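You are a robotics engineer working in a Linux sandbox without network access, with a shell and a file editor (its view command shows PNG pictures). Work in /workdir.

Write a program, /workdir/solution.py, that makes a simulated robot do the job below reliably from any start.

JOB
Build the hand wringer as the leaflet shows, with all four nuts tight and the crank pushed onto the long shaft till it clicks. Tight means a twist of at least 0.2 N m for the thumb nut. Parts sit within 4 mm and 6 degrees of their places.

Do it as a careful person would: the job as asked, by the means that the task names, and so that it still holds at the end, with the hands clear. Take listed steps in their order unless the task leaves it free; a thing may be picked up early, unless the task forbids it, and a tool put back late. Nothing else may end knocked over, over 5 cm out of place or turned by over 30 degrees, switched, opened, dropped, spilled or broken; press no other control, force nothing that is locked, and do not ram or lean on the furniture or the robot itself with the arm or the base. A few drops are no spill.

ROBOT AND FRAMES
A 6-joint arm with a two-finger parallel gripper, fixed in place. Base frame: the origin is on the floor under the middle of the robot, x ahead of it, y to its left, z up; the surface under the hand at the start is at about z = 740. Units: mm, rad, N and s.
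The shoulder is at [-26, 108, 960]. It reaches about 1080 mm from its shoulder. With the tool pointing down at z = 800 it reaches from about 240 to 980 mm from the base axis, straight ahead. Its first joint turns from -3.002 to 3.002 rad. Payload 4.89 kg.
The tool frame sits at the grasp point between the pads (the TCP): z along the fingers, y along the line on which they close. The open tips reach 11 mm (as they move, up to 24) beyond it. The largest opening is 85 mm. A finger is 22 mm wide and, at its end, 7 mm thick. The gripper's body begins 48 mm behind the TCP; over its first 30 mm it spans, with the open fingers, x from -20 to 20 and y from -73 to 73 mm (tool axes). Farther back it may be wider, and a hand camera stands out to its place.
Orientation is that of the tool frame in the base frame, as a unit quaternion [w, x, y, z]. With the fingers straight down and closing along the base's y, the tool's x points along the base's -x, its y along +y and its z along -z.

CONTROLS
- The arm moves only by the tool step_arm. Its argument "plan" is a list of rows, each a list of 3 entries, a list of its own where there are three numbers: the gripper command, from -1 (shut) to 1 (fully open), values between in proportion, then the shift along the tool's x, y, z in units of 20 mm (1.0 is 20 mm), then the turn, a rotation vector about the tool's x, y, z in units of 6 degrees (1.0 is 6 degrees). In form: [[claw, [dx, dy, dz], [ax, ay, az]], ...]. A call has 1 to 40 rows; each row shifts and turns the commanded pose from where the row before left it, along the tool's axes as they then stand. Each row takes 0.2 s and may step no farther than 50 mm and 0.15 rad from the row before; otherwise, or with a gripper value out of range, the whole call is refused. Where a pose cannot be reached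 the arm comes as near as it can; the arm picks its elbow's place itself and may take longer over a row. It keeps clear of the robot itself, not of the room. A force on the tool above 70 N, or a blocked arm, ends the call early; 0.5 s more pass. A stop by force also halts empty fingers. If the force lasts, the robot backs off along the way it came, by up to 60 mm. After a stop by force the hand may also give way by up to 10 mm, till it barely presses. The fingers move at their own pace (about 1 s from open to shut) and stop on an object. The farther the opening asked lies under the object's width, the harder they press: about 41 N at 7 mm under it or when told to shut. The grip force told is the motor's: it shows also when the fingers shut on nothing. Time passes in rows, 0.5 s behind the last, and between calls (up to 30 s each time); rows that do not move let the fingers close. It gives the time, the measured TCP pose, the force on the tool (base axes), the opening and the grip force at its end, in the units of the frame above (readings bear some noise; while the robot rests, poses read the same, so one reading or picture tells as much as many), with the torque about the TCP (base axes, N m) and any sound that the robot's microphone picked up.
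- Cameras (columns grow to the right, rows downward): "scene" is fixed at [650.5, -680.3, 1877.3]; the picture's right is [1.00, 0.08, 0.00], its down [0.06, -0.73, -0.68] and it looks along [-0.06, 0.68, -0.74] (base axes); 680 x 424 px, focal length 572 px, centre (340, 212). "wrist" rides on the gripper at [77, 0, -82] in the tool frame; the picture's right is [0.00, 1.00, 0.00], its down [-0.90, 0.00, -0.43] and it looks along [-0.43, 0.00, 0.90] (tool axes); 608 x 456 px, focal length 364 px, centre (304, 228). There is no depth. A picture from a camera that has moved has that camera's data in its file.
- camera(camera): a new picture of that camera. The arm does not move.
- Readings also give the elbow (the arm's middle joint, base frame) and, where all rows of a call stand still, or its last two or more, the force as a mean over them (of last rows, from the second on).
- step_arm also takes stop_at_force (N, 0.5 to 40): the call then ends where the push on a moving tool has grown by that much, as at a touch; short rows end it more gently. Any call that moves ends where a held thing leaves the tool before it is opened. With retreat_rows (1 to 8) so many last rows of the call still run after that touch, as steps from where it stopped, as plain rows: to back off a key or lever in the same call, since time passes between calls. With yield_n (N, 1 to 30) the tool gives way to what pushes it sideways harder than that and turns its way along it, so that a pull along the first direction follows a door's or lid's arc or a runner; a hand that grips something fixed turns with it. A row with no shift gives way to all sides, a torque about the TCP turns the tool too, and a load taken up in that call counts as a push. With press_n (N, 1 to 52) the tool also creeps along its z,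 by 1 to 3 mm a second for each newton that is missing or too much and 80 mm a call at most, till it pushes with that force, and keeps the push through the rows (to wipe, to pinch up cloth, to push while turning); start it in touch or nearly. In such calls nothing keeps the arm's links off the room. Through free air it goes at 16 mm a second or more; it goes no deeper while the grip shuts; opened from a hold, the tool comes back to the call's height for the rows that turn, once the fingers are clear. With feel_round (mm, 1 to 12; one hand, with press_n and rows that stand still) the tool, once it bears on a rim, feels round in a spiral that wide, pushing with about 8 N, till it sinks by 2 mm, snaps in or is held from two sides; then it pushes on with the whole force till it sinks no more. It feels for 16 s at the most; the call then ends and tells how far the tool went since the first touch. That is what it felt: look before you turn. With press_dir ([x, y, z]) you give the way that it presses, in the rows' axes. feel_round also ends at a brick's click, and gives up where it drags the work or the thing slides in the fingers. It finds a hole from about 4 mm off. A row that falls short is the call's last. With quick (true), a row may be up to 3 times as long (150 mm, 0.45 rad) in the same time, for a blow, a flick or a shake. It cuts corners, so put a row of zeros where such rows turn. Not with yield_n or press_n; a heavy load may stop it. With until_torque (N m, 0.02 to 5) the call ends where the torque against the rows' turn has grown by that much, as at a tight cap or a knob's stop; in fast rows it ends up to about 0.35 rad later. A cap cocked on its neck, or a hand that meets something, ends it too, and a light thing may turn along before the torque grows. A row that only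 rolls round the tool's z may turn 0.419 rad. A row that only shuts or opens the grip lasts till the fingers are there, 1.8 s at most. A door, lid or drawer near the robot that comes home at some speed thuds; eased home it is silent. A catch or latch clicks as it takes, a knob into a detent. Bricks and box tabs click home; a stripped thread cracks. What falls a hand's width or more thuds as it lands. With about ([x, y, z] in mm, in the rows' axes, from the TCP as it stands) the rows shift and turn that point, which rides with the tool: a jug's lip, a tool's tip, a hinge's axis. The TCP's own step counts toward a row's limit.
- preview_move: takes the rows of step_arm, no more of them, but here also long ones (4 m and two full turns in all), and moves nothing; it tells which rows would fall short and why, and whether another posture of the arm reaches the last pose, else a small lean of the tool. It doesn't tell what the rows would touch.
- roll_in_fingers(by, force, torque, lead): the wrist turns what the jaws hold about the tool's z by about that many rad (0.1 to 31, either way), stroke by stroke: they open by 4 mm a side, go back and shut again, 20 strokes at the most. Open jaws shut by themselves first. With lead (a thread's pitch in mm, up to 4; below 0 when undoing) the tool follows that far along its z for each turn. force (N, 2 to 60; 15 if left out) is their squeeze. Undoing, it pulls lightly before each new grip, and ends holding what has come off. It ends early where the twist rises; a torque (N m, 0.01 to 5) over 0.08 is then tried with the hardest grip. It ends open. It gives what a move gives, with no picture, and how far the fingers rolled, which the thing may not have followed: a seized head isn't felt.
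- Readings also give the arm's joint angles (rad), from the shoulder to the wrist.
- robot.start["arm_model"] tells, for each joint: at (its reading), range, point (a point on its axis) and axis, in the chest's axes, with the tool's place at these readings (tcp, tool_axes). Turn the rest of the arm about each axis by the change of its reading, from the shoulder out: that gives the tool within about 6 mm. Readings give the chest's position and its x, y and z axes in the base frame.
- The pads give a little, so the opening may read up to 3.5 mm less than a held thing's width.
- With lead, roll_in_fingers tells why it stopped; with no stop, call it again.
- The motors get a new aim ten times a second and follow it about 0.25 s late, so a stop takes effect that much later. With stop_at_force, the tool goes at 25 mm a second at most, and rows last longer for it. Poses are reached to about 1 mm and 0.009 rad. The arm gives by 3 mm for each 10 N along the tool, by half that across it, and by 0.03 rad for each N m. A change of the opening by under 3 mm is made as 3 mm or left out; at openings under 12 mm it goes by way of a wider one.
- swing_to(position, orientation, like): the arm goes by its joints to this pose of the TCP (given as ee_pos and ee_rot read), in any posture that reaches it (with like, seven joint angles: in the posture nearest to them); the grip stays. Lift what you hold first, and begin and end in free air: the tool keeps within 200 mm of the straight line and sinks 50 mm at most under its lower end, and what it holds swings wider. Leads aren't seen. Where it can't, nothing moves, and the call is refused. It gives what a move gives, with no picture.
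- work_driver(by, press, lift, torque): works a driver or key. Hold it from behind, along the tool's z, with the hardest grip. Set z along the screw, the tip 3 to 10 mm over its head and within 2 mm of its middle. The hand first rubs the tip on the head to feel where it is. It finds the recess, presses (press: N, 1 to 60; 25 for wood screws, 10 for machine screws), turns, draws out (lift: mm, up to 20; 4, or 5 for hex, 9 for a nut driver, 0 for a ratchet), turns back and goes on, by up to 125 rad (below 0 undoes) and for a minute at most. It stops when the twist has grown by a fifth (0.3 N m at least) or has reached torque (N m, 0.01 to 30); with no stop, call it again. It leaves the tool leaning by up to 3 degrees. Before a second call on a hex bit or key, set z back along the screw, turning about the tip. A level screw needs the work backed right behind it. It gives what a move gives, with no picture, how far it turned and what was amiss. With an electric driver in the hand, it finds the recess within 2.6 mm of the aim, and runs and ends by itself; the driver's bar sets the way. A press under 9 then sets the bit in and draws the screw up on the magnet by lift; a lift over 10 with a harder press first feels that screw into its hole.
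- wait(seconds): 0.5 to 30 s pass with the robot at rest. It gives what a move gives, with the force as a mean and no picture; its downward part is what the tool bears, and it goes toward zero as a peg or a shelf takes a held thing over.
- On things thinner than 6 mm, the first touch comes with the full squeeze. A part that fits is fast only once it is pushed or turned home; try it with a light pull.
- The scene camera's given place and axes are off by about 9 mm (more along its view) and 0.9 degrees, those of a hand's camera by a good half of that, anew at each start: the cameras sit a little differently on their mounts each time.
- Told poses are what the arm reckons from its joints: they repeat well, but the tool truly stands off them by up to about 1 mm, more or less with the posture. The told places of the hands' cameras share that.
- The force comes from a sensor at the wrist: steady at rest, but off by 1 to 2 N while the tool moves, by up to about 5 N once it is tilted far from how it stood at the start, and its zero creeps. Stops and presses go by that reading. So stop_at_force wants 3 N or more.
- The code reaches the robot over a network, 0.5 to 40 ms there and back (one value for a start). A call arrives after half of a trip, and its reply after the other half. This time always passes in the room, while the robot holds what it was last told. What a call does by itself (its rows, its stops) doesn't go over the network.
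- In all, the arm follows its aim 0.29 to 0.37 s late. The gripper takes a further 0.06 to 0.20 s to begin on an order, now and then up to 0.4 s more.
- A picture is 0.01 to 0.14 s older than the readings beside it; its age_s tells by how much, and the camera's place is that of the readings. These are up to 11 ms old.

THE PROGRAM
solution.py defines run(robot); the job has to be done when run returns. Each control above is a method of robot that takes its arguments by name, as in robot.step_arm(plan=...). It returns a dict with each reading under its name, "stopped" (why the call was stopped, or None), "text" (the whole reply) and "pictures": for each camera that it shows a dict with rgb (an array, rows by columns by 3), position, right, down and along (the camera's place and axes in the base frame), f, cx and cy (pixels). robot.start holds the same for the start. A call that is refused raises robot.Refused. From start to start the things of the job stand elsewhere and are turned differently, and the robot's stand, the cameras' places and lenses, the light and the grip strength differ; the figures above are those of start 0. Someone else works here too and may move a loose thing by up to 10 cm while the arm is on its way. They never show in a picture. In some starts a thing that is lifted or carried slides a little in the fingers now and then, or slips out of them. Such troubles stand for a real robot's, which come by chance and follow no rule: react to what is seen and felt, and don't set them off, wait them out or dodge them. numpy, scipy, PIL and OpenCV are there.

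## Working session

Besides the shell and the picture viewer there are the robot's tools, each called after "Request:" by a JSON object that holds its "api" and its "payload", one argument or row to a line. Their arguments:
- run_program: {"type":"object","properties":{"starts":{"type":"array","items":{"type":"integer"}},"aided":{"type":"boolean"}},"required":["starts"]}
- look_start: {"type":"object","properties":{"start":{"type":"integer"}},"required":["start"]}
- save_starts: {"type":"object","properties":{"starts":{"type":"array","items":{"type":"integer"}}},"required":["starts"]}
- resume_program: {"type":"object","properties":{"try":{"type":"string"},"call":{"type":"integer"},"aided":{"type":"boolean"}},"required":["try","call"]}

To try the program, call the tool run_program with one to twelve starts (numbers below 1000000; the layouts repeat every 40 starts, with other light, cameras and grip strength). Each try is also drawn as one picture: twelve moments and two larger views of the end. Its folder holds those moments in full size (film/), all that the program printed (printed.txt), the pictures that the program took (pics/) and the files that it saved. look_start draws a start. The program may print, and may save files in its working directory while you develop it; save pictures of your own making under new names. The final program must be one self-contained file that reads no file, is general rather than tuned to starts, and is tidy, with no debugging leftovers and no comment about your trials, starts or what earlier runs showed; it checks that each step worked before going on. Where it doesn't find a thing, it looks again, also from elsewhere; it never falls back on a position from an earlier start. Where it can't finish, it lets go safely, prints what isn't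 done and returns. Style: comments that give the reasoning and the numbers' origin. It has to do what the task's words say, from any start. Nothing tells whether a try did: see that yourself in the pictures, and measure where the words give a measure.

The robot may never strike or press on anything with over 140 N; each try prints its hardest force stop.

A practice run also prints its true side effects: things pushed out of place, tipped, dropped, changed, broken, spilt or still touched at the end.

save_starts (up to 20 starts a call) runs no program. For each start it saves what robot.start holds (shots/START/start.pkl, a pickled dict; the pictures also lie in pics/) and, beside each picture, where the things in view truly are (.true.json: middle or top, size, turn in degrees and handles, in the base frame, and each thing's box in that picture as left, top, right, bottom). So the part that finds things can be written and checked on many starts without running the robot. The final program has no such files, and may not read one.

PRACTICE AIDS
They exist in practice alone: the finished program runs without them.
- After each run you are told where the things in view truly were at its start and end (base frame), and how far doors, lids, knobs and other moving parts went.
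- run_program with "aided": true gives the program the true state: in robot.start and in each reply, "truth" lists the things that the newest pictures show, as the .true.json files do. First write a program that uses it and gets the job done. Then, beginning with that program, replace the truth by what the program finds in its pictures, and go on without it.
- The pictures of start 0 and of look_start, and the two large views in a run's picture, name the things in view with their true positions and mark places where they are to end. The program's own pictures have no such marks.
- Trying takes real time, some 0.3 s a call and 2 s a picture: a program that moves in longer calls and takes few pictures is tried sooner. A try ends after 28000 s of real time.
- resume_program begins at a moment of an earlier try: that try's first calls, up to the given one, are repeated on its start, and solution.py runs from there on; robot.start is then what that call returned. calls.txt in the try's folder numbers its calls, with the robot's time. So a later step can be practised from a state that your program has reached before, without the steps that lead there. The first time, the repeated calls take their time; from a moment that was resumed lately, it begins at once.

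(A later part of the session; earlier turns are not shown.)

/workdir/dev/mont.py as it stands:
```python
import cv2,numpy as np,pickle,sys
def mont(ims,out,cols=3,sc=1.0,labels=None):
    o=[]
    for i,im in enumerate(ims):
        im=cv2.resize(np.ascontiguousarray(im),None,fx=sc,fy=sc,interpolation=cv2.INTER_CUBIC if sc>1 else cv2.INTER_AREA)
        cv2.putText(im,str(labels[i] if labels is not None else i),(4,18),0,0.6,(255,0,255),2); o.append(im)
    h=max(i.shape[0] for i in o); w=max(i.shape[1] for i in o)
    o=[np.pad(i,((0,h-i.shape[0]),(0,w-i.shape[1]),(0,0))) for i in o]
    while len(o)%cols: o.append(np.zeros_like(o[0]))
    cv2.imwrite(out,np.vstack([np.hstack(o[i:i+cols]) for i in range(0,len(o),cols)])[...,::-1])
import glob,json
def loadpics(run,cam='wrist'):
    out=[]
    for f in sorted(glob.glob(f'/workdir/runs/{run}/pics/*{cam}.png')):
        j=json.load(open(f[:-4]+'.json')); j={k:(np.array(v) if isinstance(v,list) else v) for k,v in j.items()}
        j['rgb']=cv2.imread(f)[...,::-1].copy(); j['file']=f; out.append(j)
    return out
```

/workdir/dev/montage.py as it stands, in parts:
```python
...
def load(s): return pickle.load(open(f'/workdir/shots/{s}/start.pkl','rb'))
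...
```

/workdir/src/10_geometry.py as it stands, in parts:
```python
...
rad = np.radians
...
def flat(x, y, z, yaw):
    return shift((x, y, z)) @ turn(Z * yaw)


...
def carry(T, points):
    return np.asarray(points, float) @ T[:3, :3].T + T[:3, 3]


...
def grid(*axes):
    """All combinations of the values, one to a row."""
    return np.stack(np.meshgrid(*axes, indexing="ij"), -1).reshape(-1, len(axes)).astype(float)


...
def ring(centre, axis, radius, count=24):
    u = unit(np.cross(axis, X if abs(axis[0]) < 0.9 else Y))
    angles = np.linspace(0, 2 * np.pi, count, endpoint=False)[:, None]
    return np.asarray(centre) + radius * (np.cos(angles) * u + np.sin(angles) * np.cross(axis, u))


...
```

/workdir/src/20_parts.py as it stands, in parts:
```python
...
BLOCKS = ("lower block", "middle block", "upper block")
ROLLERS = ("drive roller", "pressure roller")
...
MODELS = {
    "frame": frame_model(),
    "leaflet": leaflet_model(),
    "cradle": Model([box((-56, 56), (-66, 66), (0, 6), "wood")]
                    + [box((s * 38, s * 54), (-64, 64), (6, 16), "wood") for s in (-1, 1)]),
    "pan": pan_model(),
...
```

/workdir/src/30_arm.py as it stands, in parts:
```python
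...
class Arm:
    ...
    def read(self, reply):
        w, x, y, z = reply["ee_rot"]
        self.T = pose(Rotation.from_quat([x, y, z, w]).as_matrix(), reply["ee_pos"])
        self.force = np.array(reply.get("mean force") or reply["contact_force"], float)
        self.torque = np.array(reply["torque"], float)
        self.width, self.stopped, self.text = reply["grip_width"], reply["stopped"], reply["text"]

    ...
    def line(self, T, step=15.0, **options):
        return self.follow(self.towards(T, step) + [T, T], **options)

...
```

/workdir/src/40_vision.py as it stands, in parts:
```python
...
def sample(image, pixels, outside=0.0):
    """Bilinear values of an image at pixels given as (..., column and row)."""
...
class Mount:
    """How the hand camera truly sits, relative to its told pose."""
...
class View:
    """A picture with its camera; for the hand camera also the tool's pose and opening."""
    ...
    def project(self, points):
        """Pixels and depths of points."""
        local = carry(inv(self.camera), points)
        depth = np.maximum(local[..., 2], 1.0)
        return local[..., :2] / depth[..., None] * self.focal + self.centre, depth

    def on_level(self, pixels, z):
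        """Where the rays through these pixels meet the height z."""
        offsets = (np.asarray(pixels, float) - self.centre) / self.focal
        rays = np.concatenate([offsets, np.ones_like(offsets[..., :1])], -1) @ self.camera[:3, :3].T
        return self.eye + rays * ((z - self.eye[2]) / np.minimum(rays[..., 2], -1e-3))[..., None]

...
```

```bash
cd /workdir && cat > dev/lib.py <<'EOF'
import glob,pickle,sys,time,json
sys.path.insert(0,'/workdir/dev')
for f in sorted(glob.glob('/workdir/src/*.py')):
    exec(compile(open(f).read(),f,'exec'))
from mont import mont
np.set_printoptions(precision=2,suppress=True,linewidth=170)
SURVEYS=[0,3,4,6,12,13,16,26,29,30,34,37]
def load_survey(s):
    d=pickle.load(open(f'/workdir/runs/010_start{s}/survey.pkl','rb'))
    mount=Mount(); vs=[]
    for v in d['views']:
        T=v['told']
        pic=dict(rgb=v['rgb'],right=T[:3,0],down=T[:3,1],along=T[:3,2],position=T[:3,3],f=None,cx=304,cy=228)
        st=pickle.load(open(f'/workdir/shots/{s}/start.pkl','rb')) if not vs else st
        w=st['pictures']['wrist']; pic.update(f=w['f'],cx=w['cx'],cy=w['cy'])
        vs.append(View(pic,mount,v['tool'],v['opening']))
    return d['F'],vs,mount,st
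def truth(s):
    out={}
    for c in ('scene','wrist'):
        j=json.load(open(f'/workdir/shots/{s}/pics/000_{c}.true.json'))
        yield j
EOF
cat > dev/t2.py <<'EOF'
from lib import *
for s in (0,13):
    F,vs,m,st=load_survey(s)
    print(vs[0].focal)
    mont([v.rgb for v in vs]+[st['pictures']['scene']['rgb']],f'/workdir/view/sv{s}.png',3,1.0)
print(next(truth(0)))
EOF
cd dev && python t2.py; cat ../runs/010_start0/printed.txt | head -30
```

```text
364.0
364.0
{'time_s': 0.0, 'things': [{'name': 'lower bearing block', 'centre': [642.0, 274.0, 749.0], 'size': [20.0, 72.0, 18.0], 'yaw': -137.0, 'tilt': 0, 'foot_top_z': [740.0, 758.0], 'box': [353, 230, 377, 254]}, {'name': 'middle bearing block', 'centre': [370.0, 366.0, 762.0], 'size': [20.0, 72.0, 44.0], 'yaw': -163.0, 'tilt': 0, 'foot_top_z': [740.0, 784.0], 'box': [260, 191, 272, 222]}, {'name': 'upper bearing block', 'centre': [515.0, 295.0, 754.0], 'size': [20.0, 72.0, 29.0], 'yaw': -171.0, 'tilt': 0, 'foot_top_z': [740.0, 769.0], 'box': [312, 220, 321, 245]}, {'name': 'rubber buffer', 'centre': [797.0, 219.0, 750.0], 'size': [22.0, 22.0, 20.0], 'yaw': 57.0, 'tilt': 0, 'foot_top_z': [740.0, 760.0], 'box': [420, 257, 430, 268]}, {'name': 'lower bearing block', 'centre': [446.0, 399.0, 749.0], 'size': [20.0, 72.0, 18.0], 'yaw': 110.0, 'tilt': 0, 'foot_top_z': [740.0, 758.0], 'box': [283, 196, 310, 210]}, {'name': 'middle bearing block', 'centre': [835.0, 500.0, 762.0], 'size': [20.0, 72.0, 44.0], 'yaw': 85.0, 'tilt': 0, 'foot_top_z': [740.0, 784.0], 'box': [423, 173, 451, 192]}, {'name': 'upper bearing block', 'centre': [976.0, 173.0, 754.0], 'size': [20.0, 72.0, 29.0], 'yaw': 155.0, 'tilt': 0, 'foot_top_z': [740.0, 769.0], 'box': [489, 268, 508, 296]}, {'name': 'rubber buffer', 'centre': [693.0, 52.0, 750.0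], 'size': [22.0, 22.0, 20.0], 'yaw': -89.0, 'tilt': 0, 'foot_top_z': [740.0, 760.0], 'box': [377, 309, 387, 322]}, {'name': 'drive roller', 'centre': [376.0, 558.0, 768.0], 'size': [44.0, 44.0, 297.0], 'yaw': -42.0, 'tilt': 90, 'foot_top_z': [744.0, 791.0], 'box': [238, 135, 318, 184]}, {'name': 'pressure roller', 'centre': [325.0, 622.0, 768.0], 'size': [44.0, 44.0, 270.0], 'yaw': -42.0, 'tilt': 90, 'foot_top_z': [744.0, 791.0], 'box': [228, 123, 301, 165]}, {'name': 'top bar', 'centre': [465.0, 526.0, 746.0], 'size': [264.0, 72.0, 12.0], 'yaw': 45.0, 'tilt': 0, 'foot_top_z': [740.0, 752.0], 'box': [264, 147, 350, 202]}, {'name': 'drip pan', 'centre': [910.0, 286.0, 753.0], 'size': [160.0, 100.0, 26.0], 'yaw': 43.0, 'tilt': 0, 'foot_top_z': [740.0, 766.0], 'box': [434, 217, 503, 272]}, {'name': 'thumb nut', 'centre': [778.0, 153.0, 748.0], 'size': [26.0, 26.0, 16.0], 'yaw': -9.0, 'tilt': 0, 'foot_top_z': [740.0, 756.0], 'box': [412, 277, 423, 288]}, {'name': 'thumb nut', 'centre': [659.0, 175.0, 748.0], 'size': [26.0, 26.0, 16.0], 'yaw': -141.0, 'tilt': 0, 'foot_top_z': [740.0, 756.0], 'box': [364, 267, 375, 278]}, {'name': 'thumb nut', 'centre': [592.0, 150.0, 748.0], 'size': [26.0, 26.0, 16.0], 'yaw': -155.0, 'tilt': 0, 'foot_top_z': [740.0, 756.0], 'box': [336, 273, 347, 284]}, {'name': 'thumb nut', 'centre': [877.0, -88.0, 748.0], 'size': [26.0, 26.0, 16.0], 'yaw': -89.0, 'tilt': 0, 'foot_top_z': [740.0, 756.0], 'box': [459, 370, 472, 384]}]}
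(np.float32(0.8197216), np.float64(650.0), np.float64(345.0), 135)
0 -60 0 75 430 True 13 [0.503 0.003]
-330 -60 0 75 430 True 11 [0.514 0.001]
-180 -120 0 75 430 True 12 [0.169 0.002]
40 60 0 75 430 True 11 [0.588 0.005]
330 -120 0 75 430 True 26 [0.454 0.005]
330 130 0 65 430 True 10 [0.639 0.001]
250 -40 0 75 430 True 15 [0.608 0.004]
```

View /workdir/view/sv0.png

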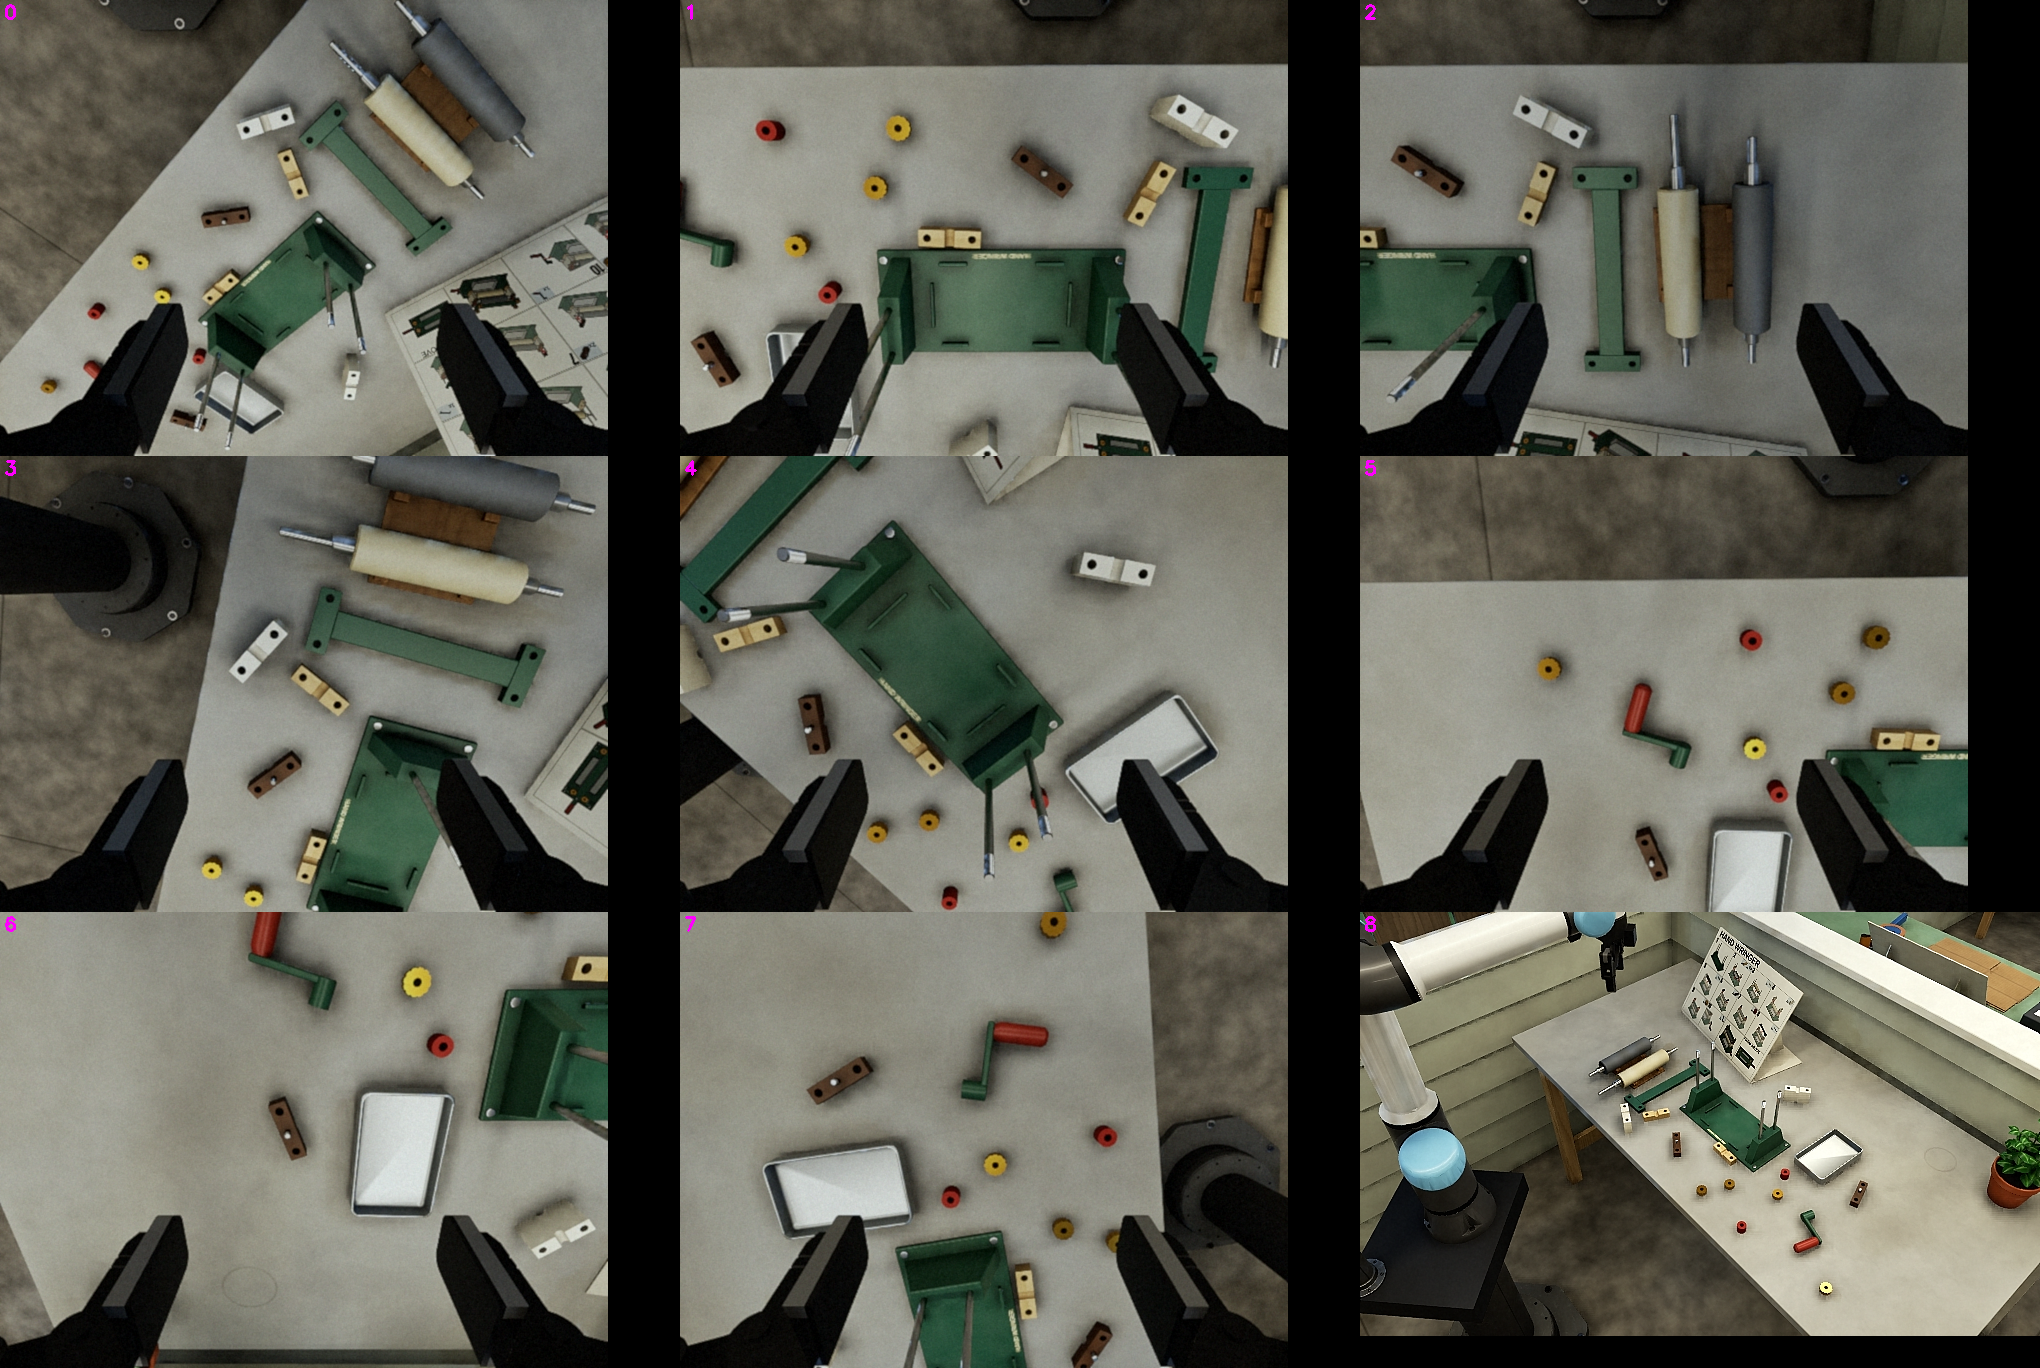

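View /workdir/view/sv13.png

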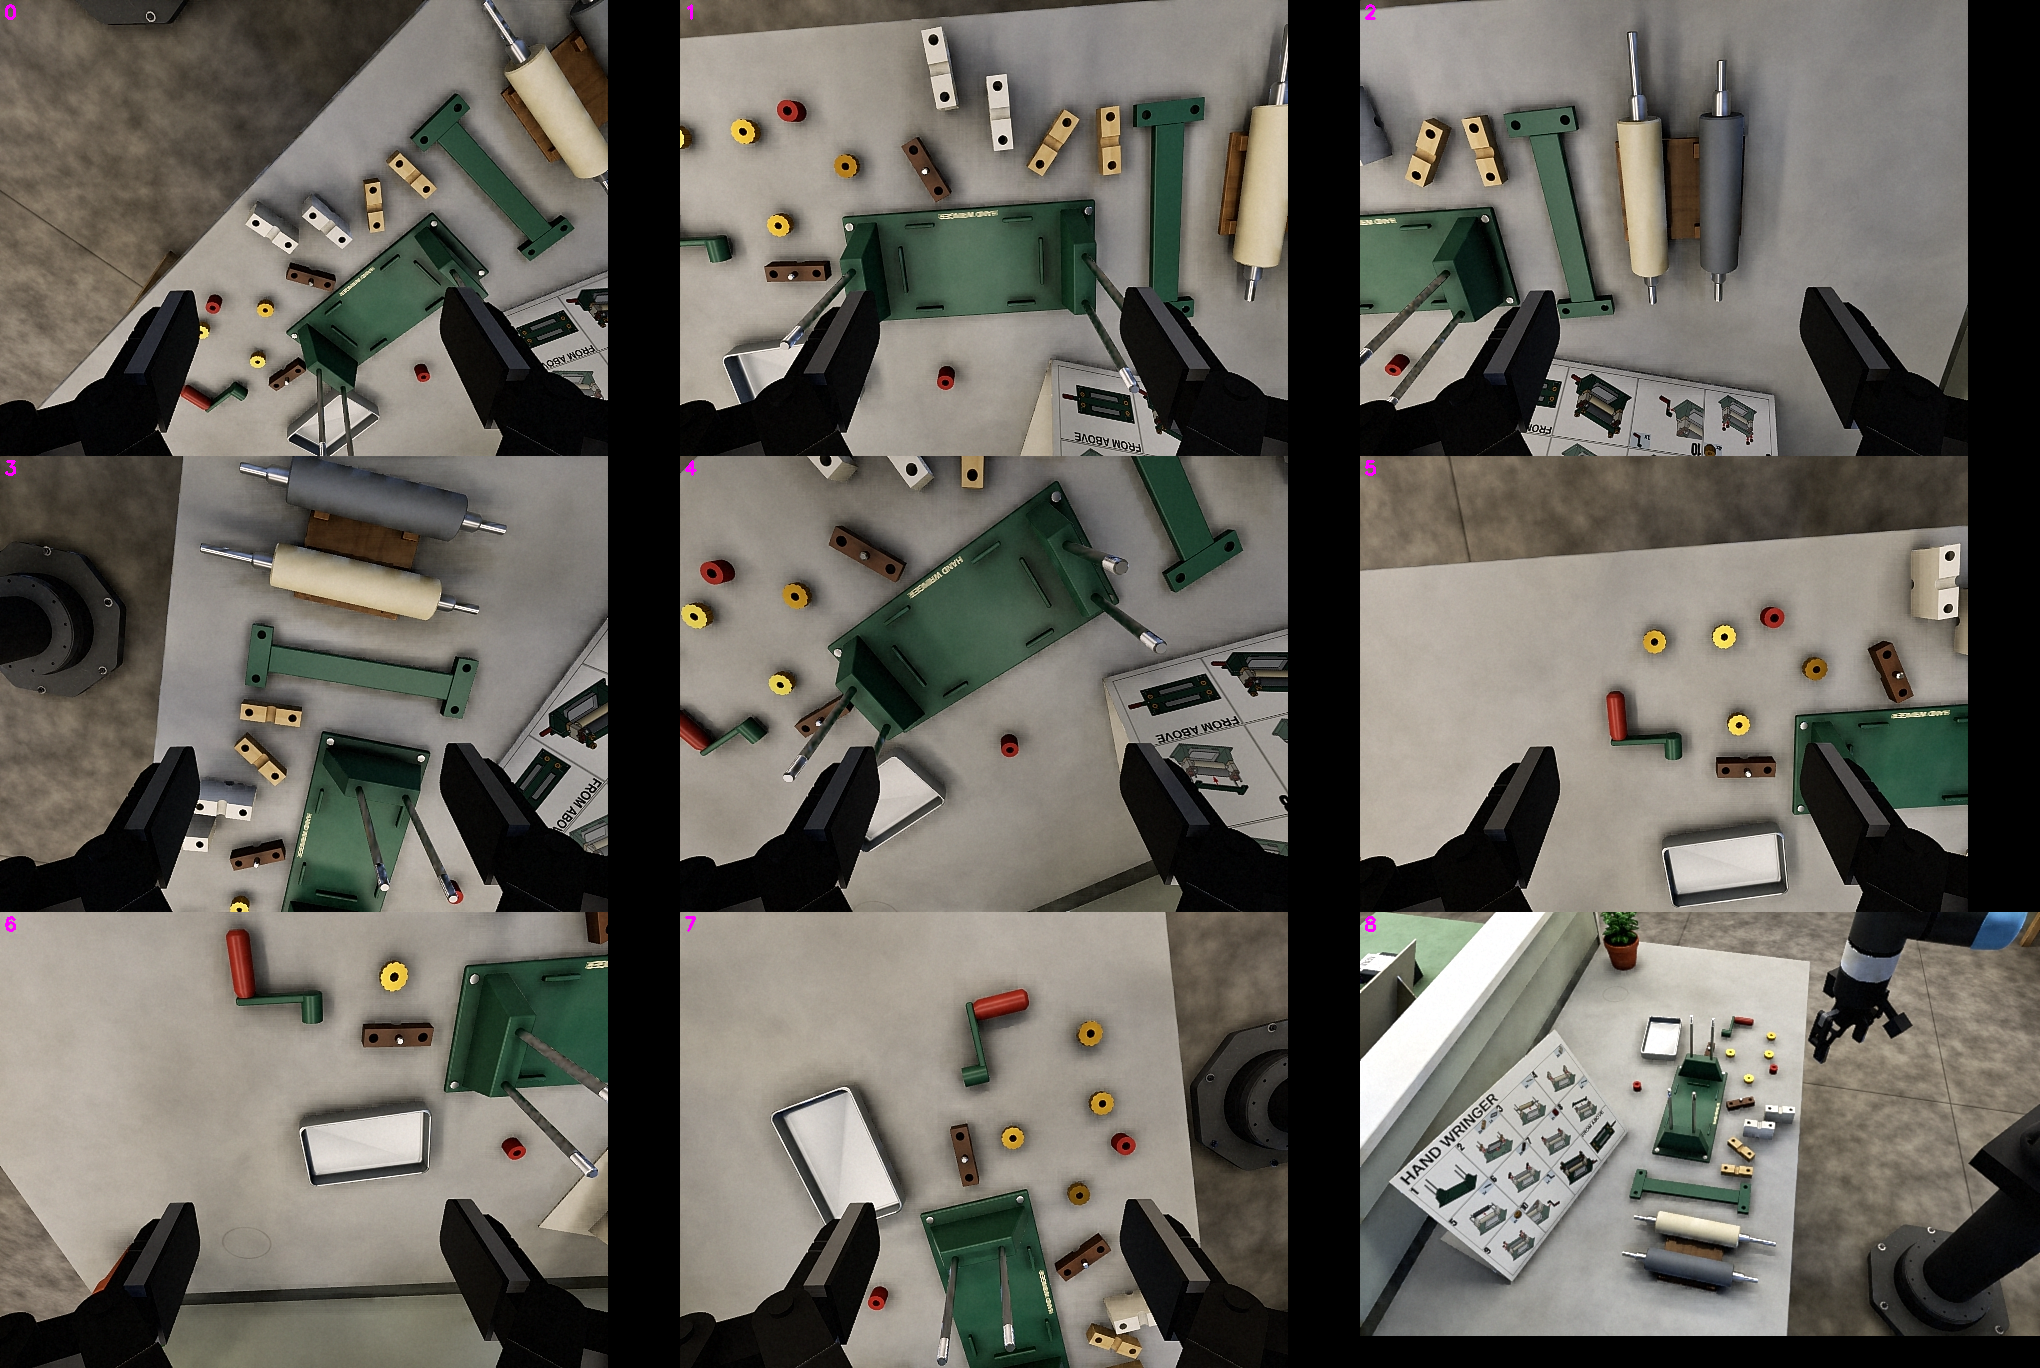

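```bash
cd /workdir && ls runs/010_start13 && cat runs/010_start13/printed.txt | cut -c1-200 | head -12; cat runs/010_start13/calls.txt | head -5
```

```text
calls.txt
film
film.png
pics
printed.txt
solution.py
survey.pkl
(np.float32(0.74364805), np.float64(655.0), np.float64(615.0), 132)
0 -60 0 75 430 True 10 [0.352 0.003]
-330 -60 0 65 430 True 15 [0.172 0.006]
-180 -120 0 75 430 True 13 [0.795 0.004]
40 60 100 65 430 True 16 [0.965 0.003]
330 -120 0 75 430 True 16 [0.51  0.002]
330 130 0 55 470 True 6 [0.528 0.005]
250 -40 0 75 430 True 14 [0.804 0.003]
1 3.4 s step_arm
2 3.5 s camera
3 7.5 s step_arm
4 7.5 s camera
5 11.2 s step_arm
```

```bash
cd /workdir/dev && cat >> lib.py <<'EOF'
NAMES={'lower bearing block':'lower block','middle bearing block':'middle block','upper bearing block':'upper block','rubber buffer':'buffer','thumb nut':'nut','drip pan':'pan','wringer crank':'crank'}
def true_things(s):
    out=[]
    for j in truth(s):
        for t in j['things']:
            k=NAMES.get(t['name'],t['name'])
            if any(o[0]==k and np.linalg.norm(o[1]-t['centre'])<5 for o in out): continue
            out.append((k,np.array(t['centre']),t['yaw']))
    return out
def true_pose(k,c,yaw):
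    if k in BLOCKS: return flat(c[0],c[1],740,rad(yaw+90))
    if k in ROLLERS: return flat(c[0],c[1],768,rad(yaw))
    return flat(c[0],c[1],740,rad(yaw))
EOF
cat > t3.py <<'EOF'
from lib import *
rows={}
for s in SURVEYS:
    F,vs,m,st=load_survey(s)
    H=[]
    for k,c,yaw in true_things(s):
        if k in MODELS and k not in ROLLERS:
            for cc,ax,r in MODELS[k].holes:
                if ax[2]>0.5: H.append((k,carry(true_pose(k,c,yaw),cc),r))
    t=time.time()
    for v in vs:
        for h in v.holes:
            if sample(v.free,h[None,:2])[0]<1: pass
            d=[np.linalg.norm(v.on_level(h[:2],p[2])-p) for k,p,r in H]
            i=int(np.argmin(d)); k=H[i][0] if d[i]<22 else 'none'
            px=h[:2]+ring((0,0,0),Z,1,16)[:,:2]*(0.8*(h[2]+h[3]))
            col=np.median(sample(v.colours,px),0)
            dep=v.project(v.on_level(h[:2],H[i][1][2] if k!='none' else 760))[1]
            rows.setdefault(k,[]).append(np.r_[col,h[2]*dep/v.focal,h[3]*dep/v.focal,d[i],s])
    print(s,len(H),sum(len(v.holes) for v in vs),round(time.time()-t,2))
import matplotlib; matplotlib.use('Agg'); import matplotlib.pyplot as plt
fig,ax=plt.subplots(1,2,figsize=(16,8))
for k,r in rows.items():
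    r=np.array(r); print(k,len(r)); print(np.percentile(r[:,:6],[1,10,50,90,99],axis=0).T.round(2).tolist())
    ax[0].plot(r[:,0],r[:,1],'.',label=k); ax[1].plot(r[:,0],r[:,2],'.')
ax[0].legend(); ax[0].grid(); ax[1].grid(); plt.tight_layout(); plt.savefig('/workdir/view/col.png',dpi=80)
EOF
python t3.py
```

```text
0 22 92 0.33
3 22 85 0.29
4 22 86 0.29
6 22 83 0.28
12 22 82 0.26
13 22 98 0.32
16 22 80 0.27
26 22 90 0.31
29 22 81 0.28
30 22 76 0.28
34 22 77 0.29
37 22 89 0.3Traceback (most recent call last):
  File "/workdir/dev/t3.py", line 21, in <module>
    import matplotlib; matplotlib.use('Agg'); import matplotlib.pyplot as plt
    ^^^^^^^^^^^^^^^^^
ModuleNotFoundError: No module named 'matplotlib'
```

```bash
cd /workdir/dev && cat >> lib.py <<'EOF'
def scatter(groups,pairs,out,lim):
    cols=[(255,0,0),(0,160,0),(0,0,255),(200,140,0),(200,0,200),(0,170,170),(0,0,0),(130,130,130),(120,60,0),(255,120,120)]
    ims=[]
    for a,b in pairs:
        im=np.full((600,600,3),255,np.uint8)
        f=lambda x,y:(int((x-lim[a][0])/(lim[a][1]-lim[a][0])*600),int(600-(y-lim[b][0])/(lim[b][1]-lim[b][0])*600))
        for g in np.arange(-3,3.1,0.5):
            cv2.line(im,f(g,-9),f(g,9),(225,225,225) if g else (150,150,150)); cv2.line(im,f(-9,g),f(9,g),(225,225,225) if g else (150,150,150))
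            cv2.putText(im,str(g),(f(g,0)[0],595),0,0.4,(0,0,0)); cv2.putText(im,str(g),(2,f(0,g)[1]),0,0.4,(0,0,0))
        for i,(k,r) in enumerate(groups.items()):
            cv2.putText(im,k,(470,15+14*i),0,0.45,cols[i%10])
            for p in r: cv2.circle(im,f(p[a],p[b]),2,cols[i%10],-1)
        ims.append(im)
    mont(ims,out,len(ims))
EOF
sed -i '/matplotlib/,$d' t3.py && cat >> t3.py <<'EOF'
for k,r in rows.items():
    r=np.array(r); print(k,len(r),np.percentile(r[:,3:6],[1,50,99],axis=0).T.round(1).tolist())
scatter(rows,[(0,1),(0,2),(1,2)],'/workdir/view/col.png',[(-1,2.3),(-0.6,2.6),(-2.2,1)])
EOF
python t3.py | tail -8
```

```text
37 22 89 0.28
top bar 159 [[4.0, 4.8, 5.6], [3.2, 4.2, 4.8], [0.7, 4.8, 14.4]]
none 32 [[3.0, 4.4, 13.4], [2.3, 3.0, 8.9], [22.7, 126.5, 429.8]]
upper block 211 [[3.9, 4.7, 5.6], [2.9, 4.0, 4.8], [0.6, 6.6, 15.4]]
middle block 160 [[3.8, 4.6, 5.7], [3.0, 4.0, 4.6], [1.0, 5.9, 13.7]]
lower block 207 [[3.7, 4.6, 5.7], [3.2, 4.0, 4.7], [0.4, 6.6, 15.2]]
buffer 99 [[3.7, 4.4, 5.2], [2.9, 3.7, 4.3], [0.4, 6.2, 16.2]]
nut 151 [[3.3, 3.9, 4.8], [2.7, 3.4, 4.0], [0.2, 6.0, 13.7]]
```

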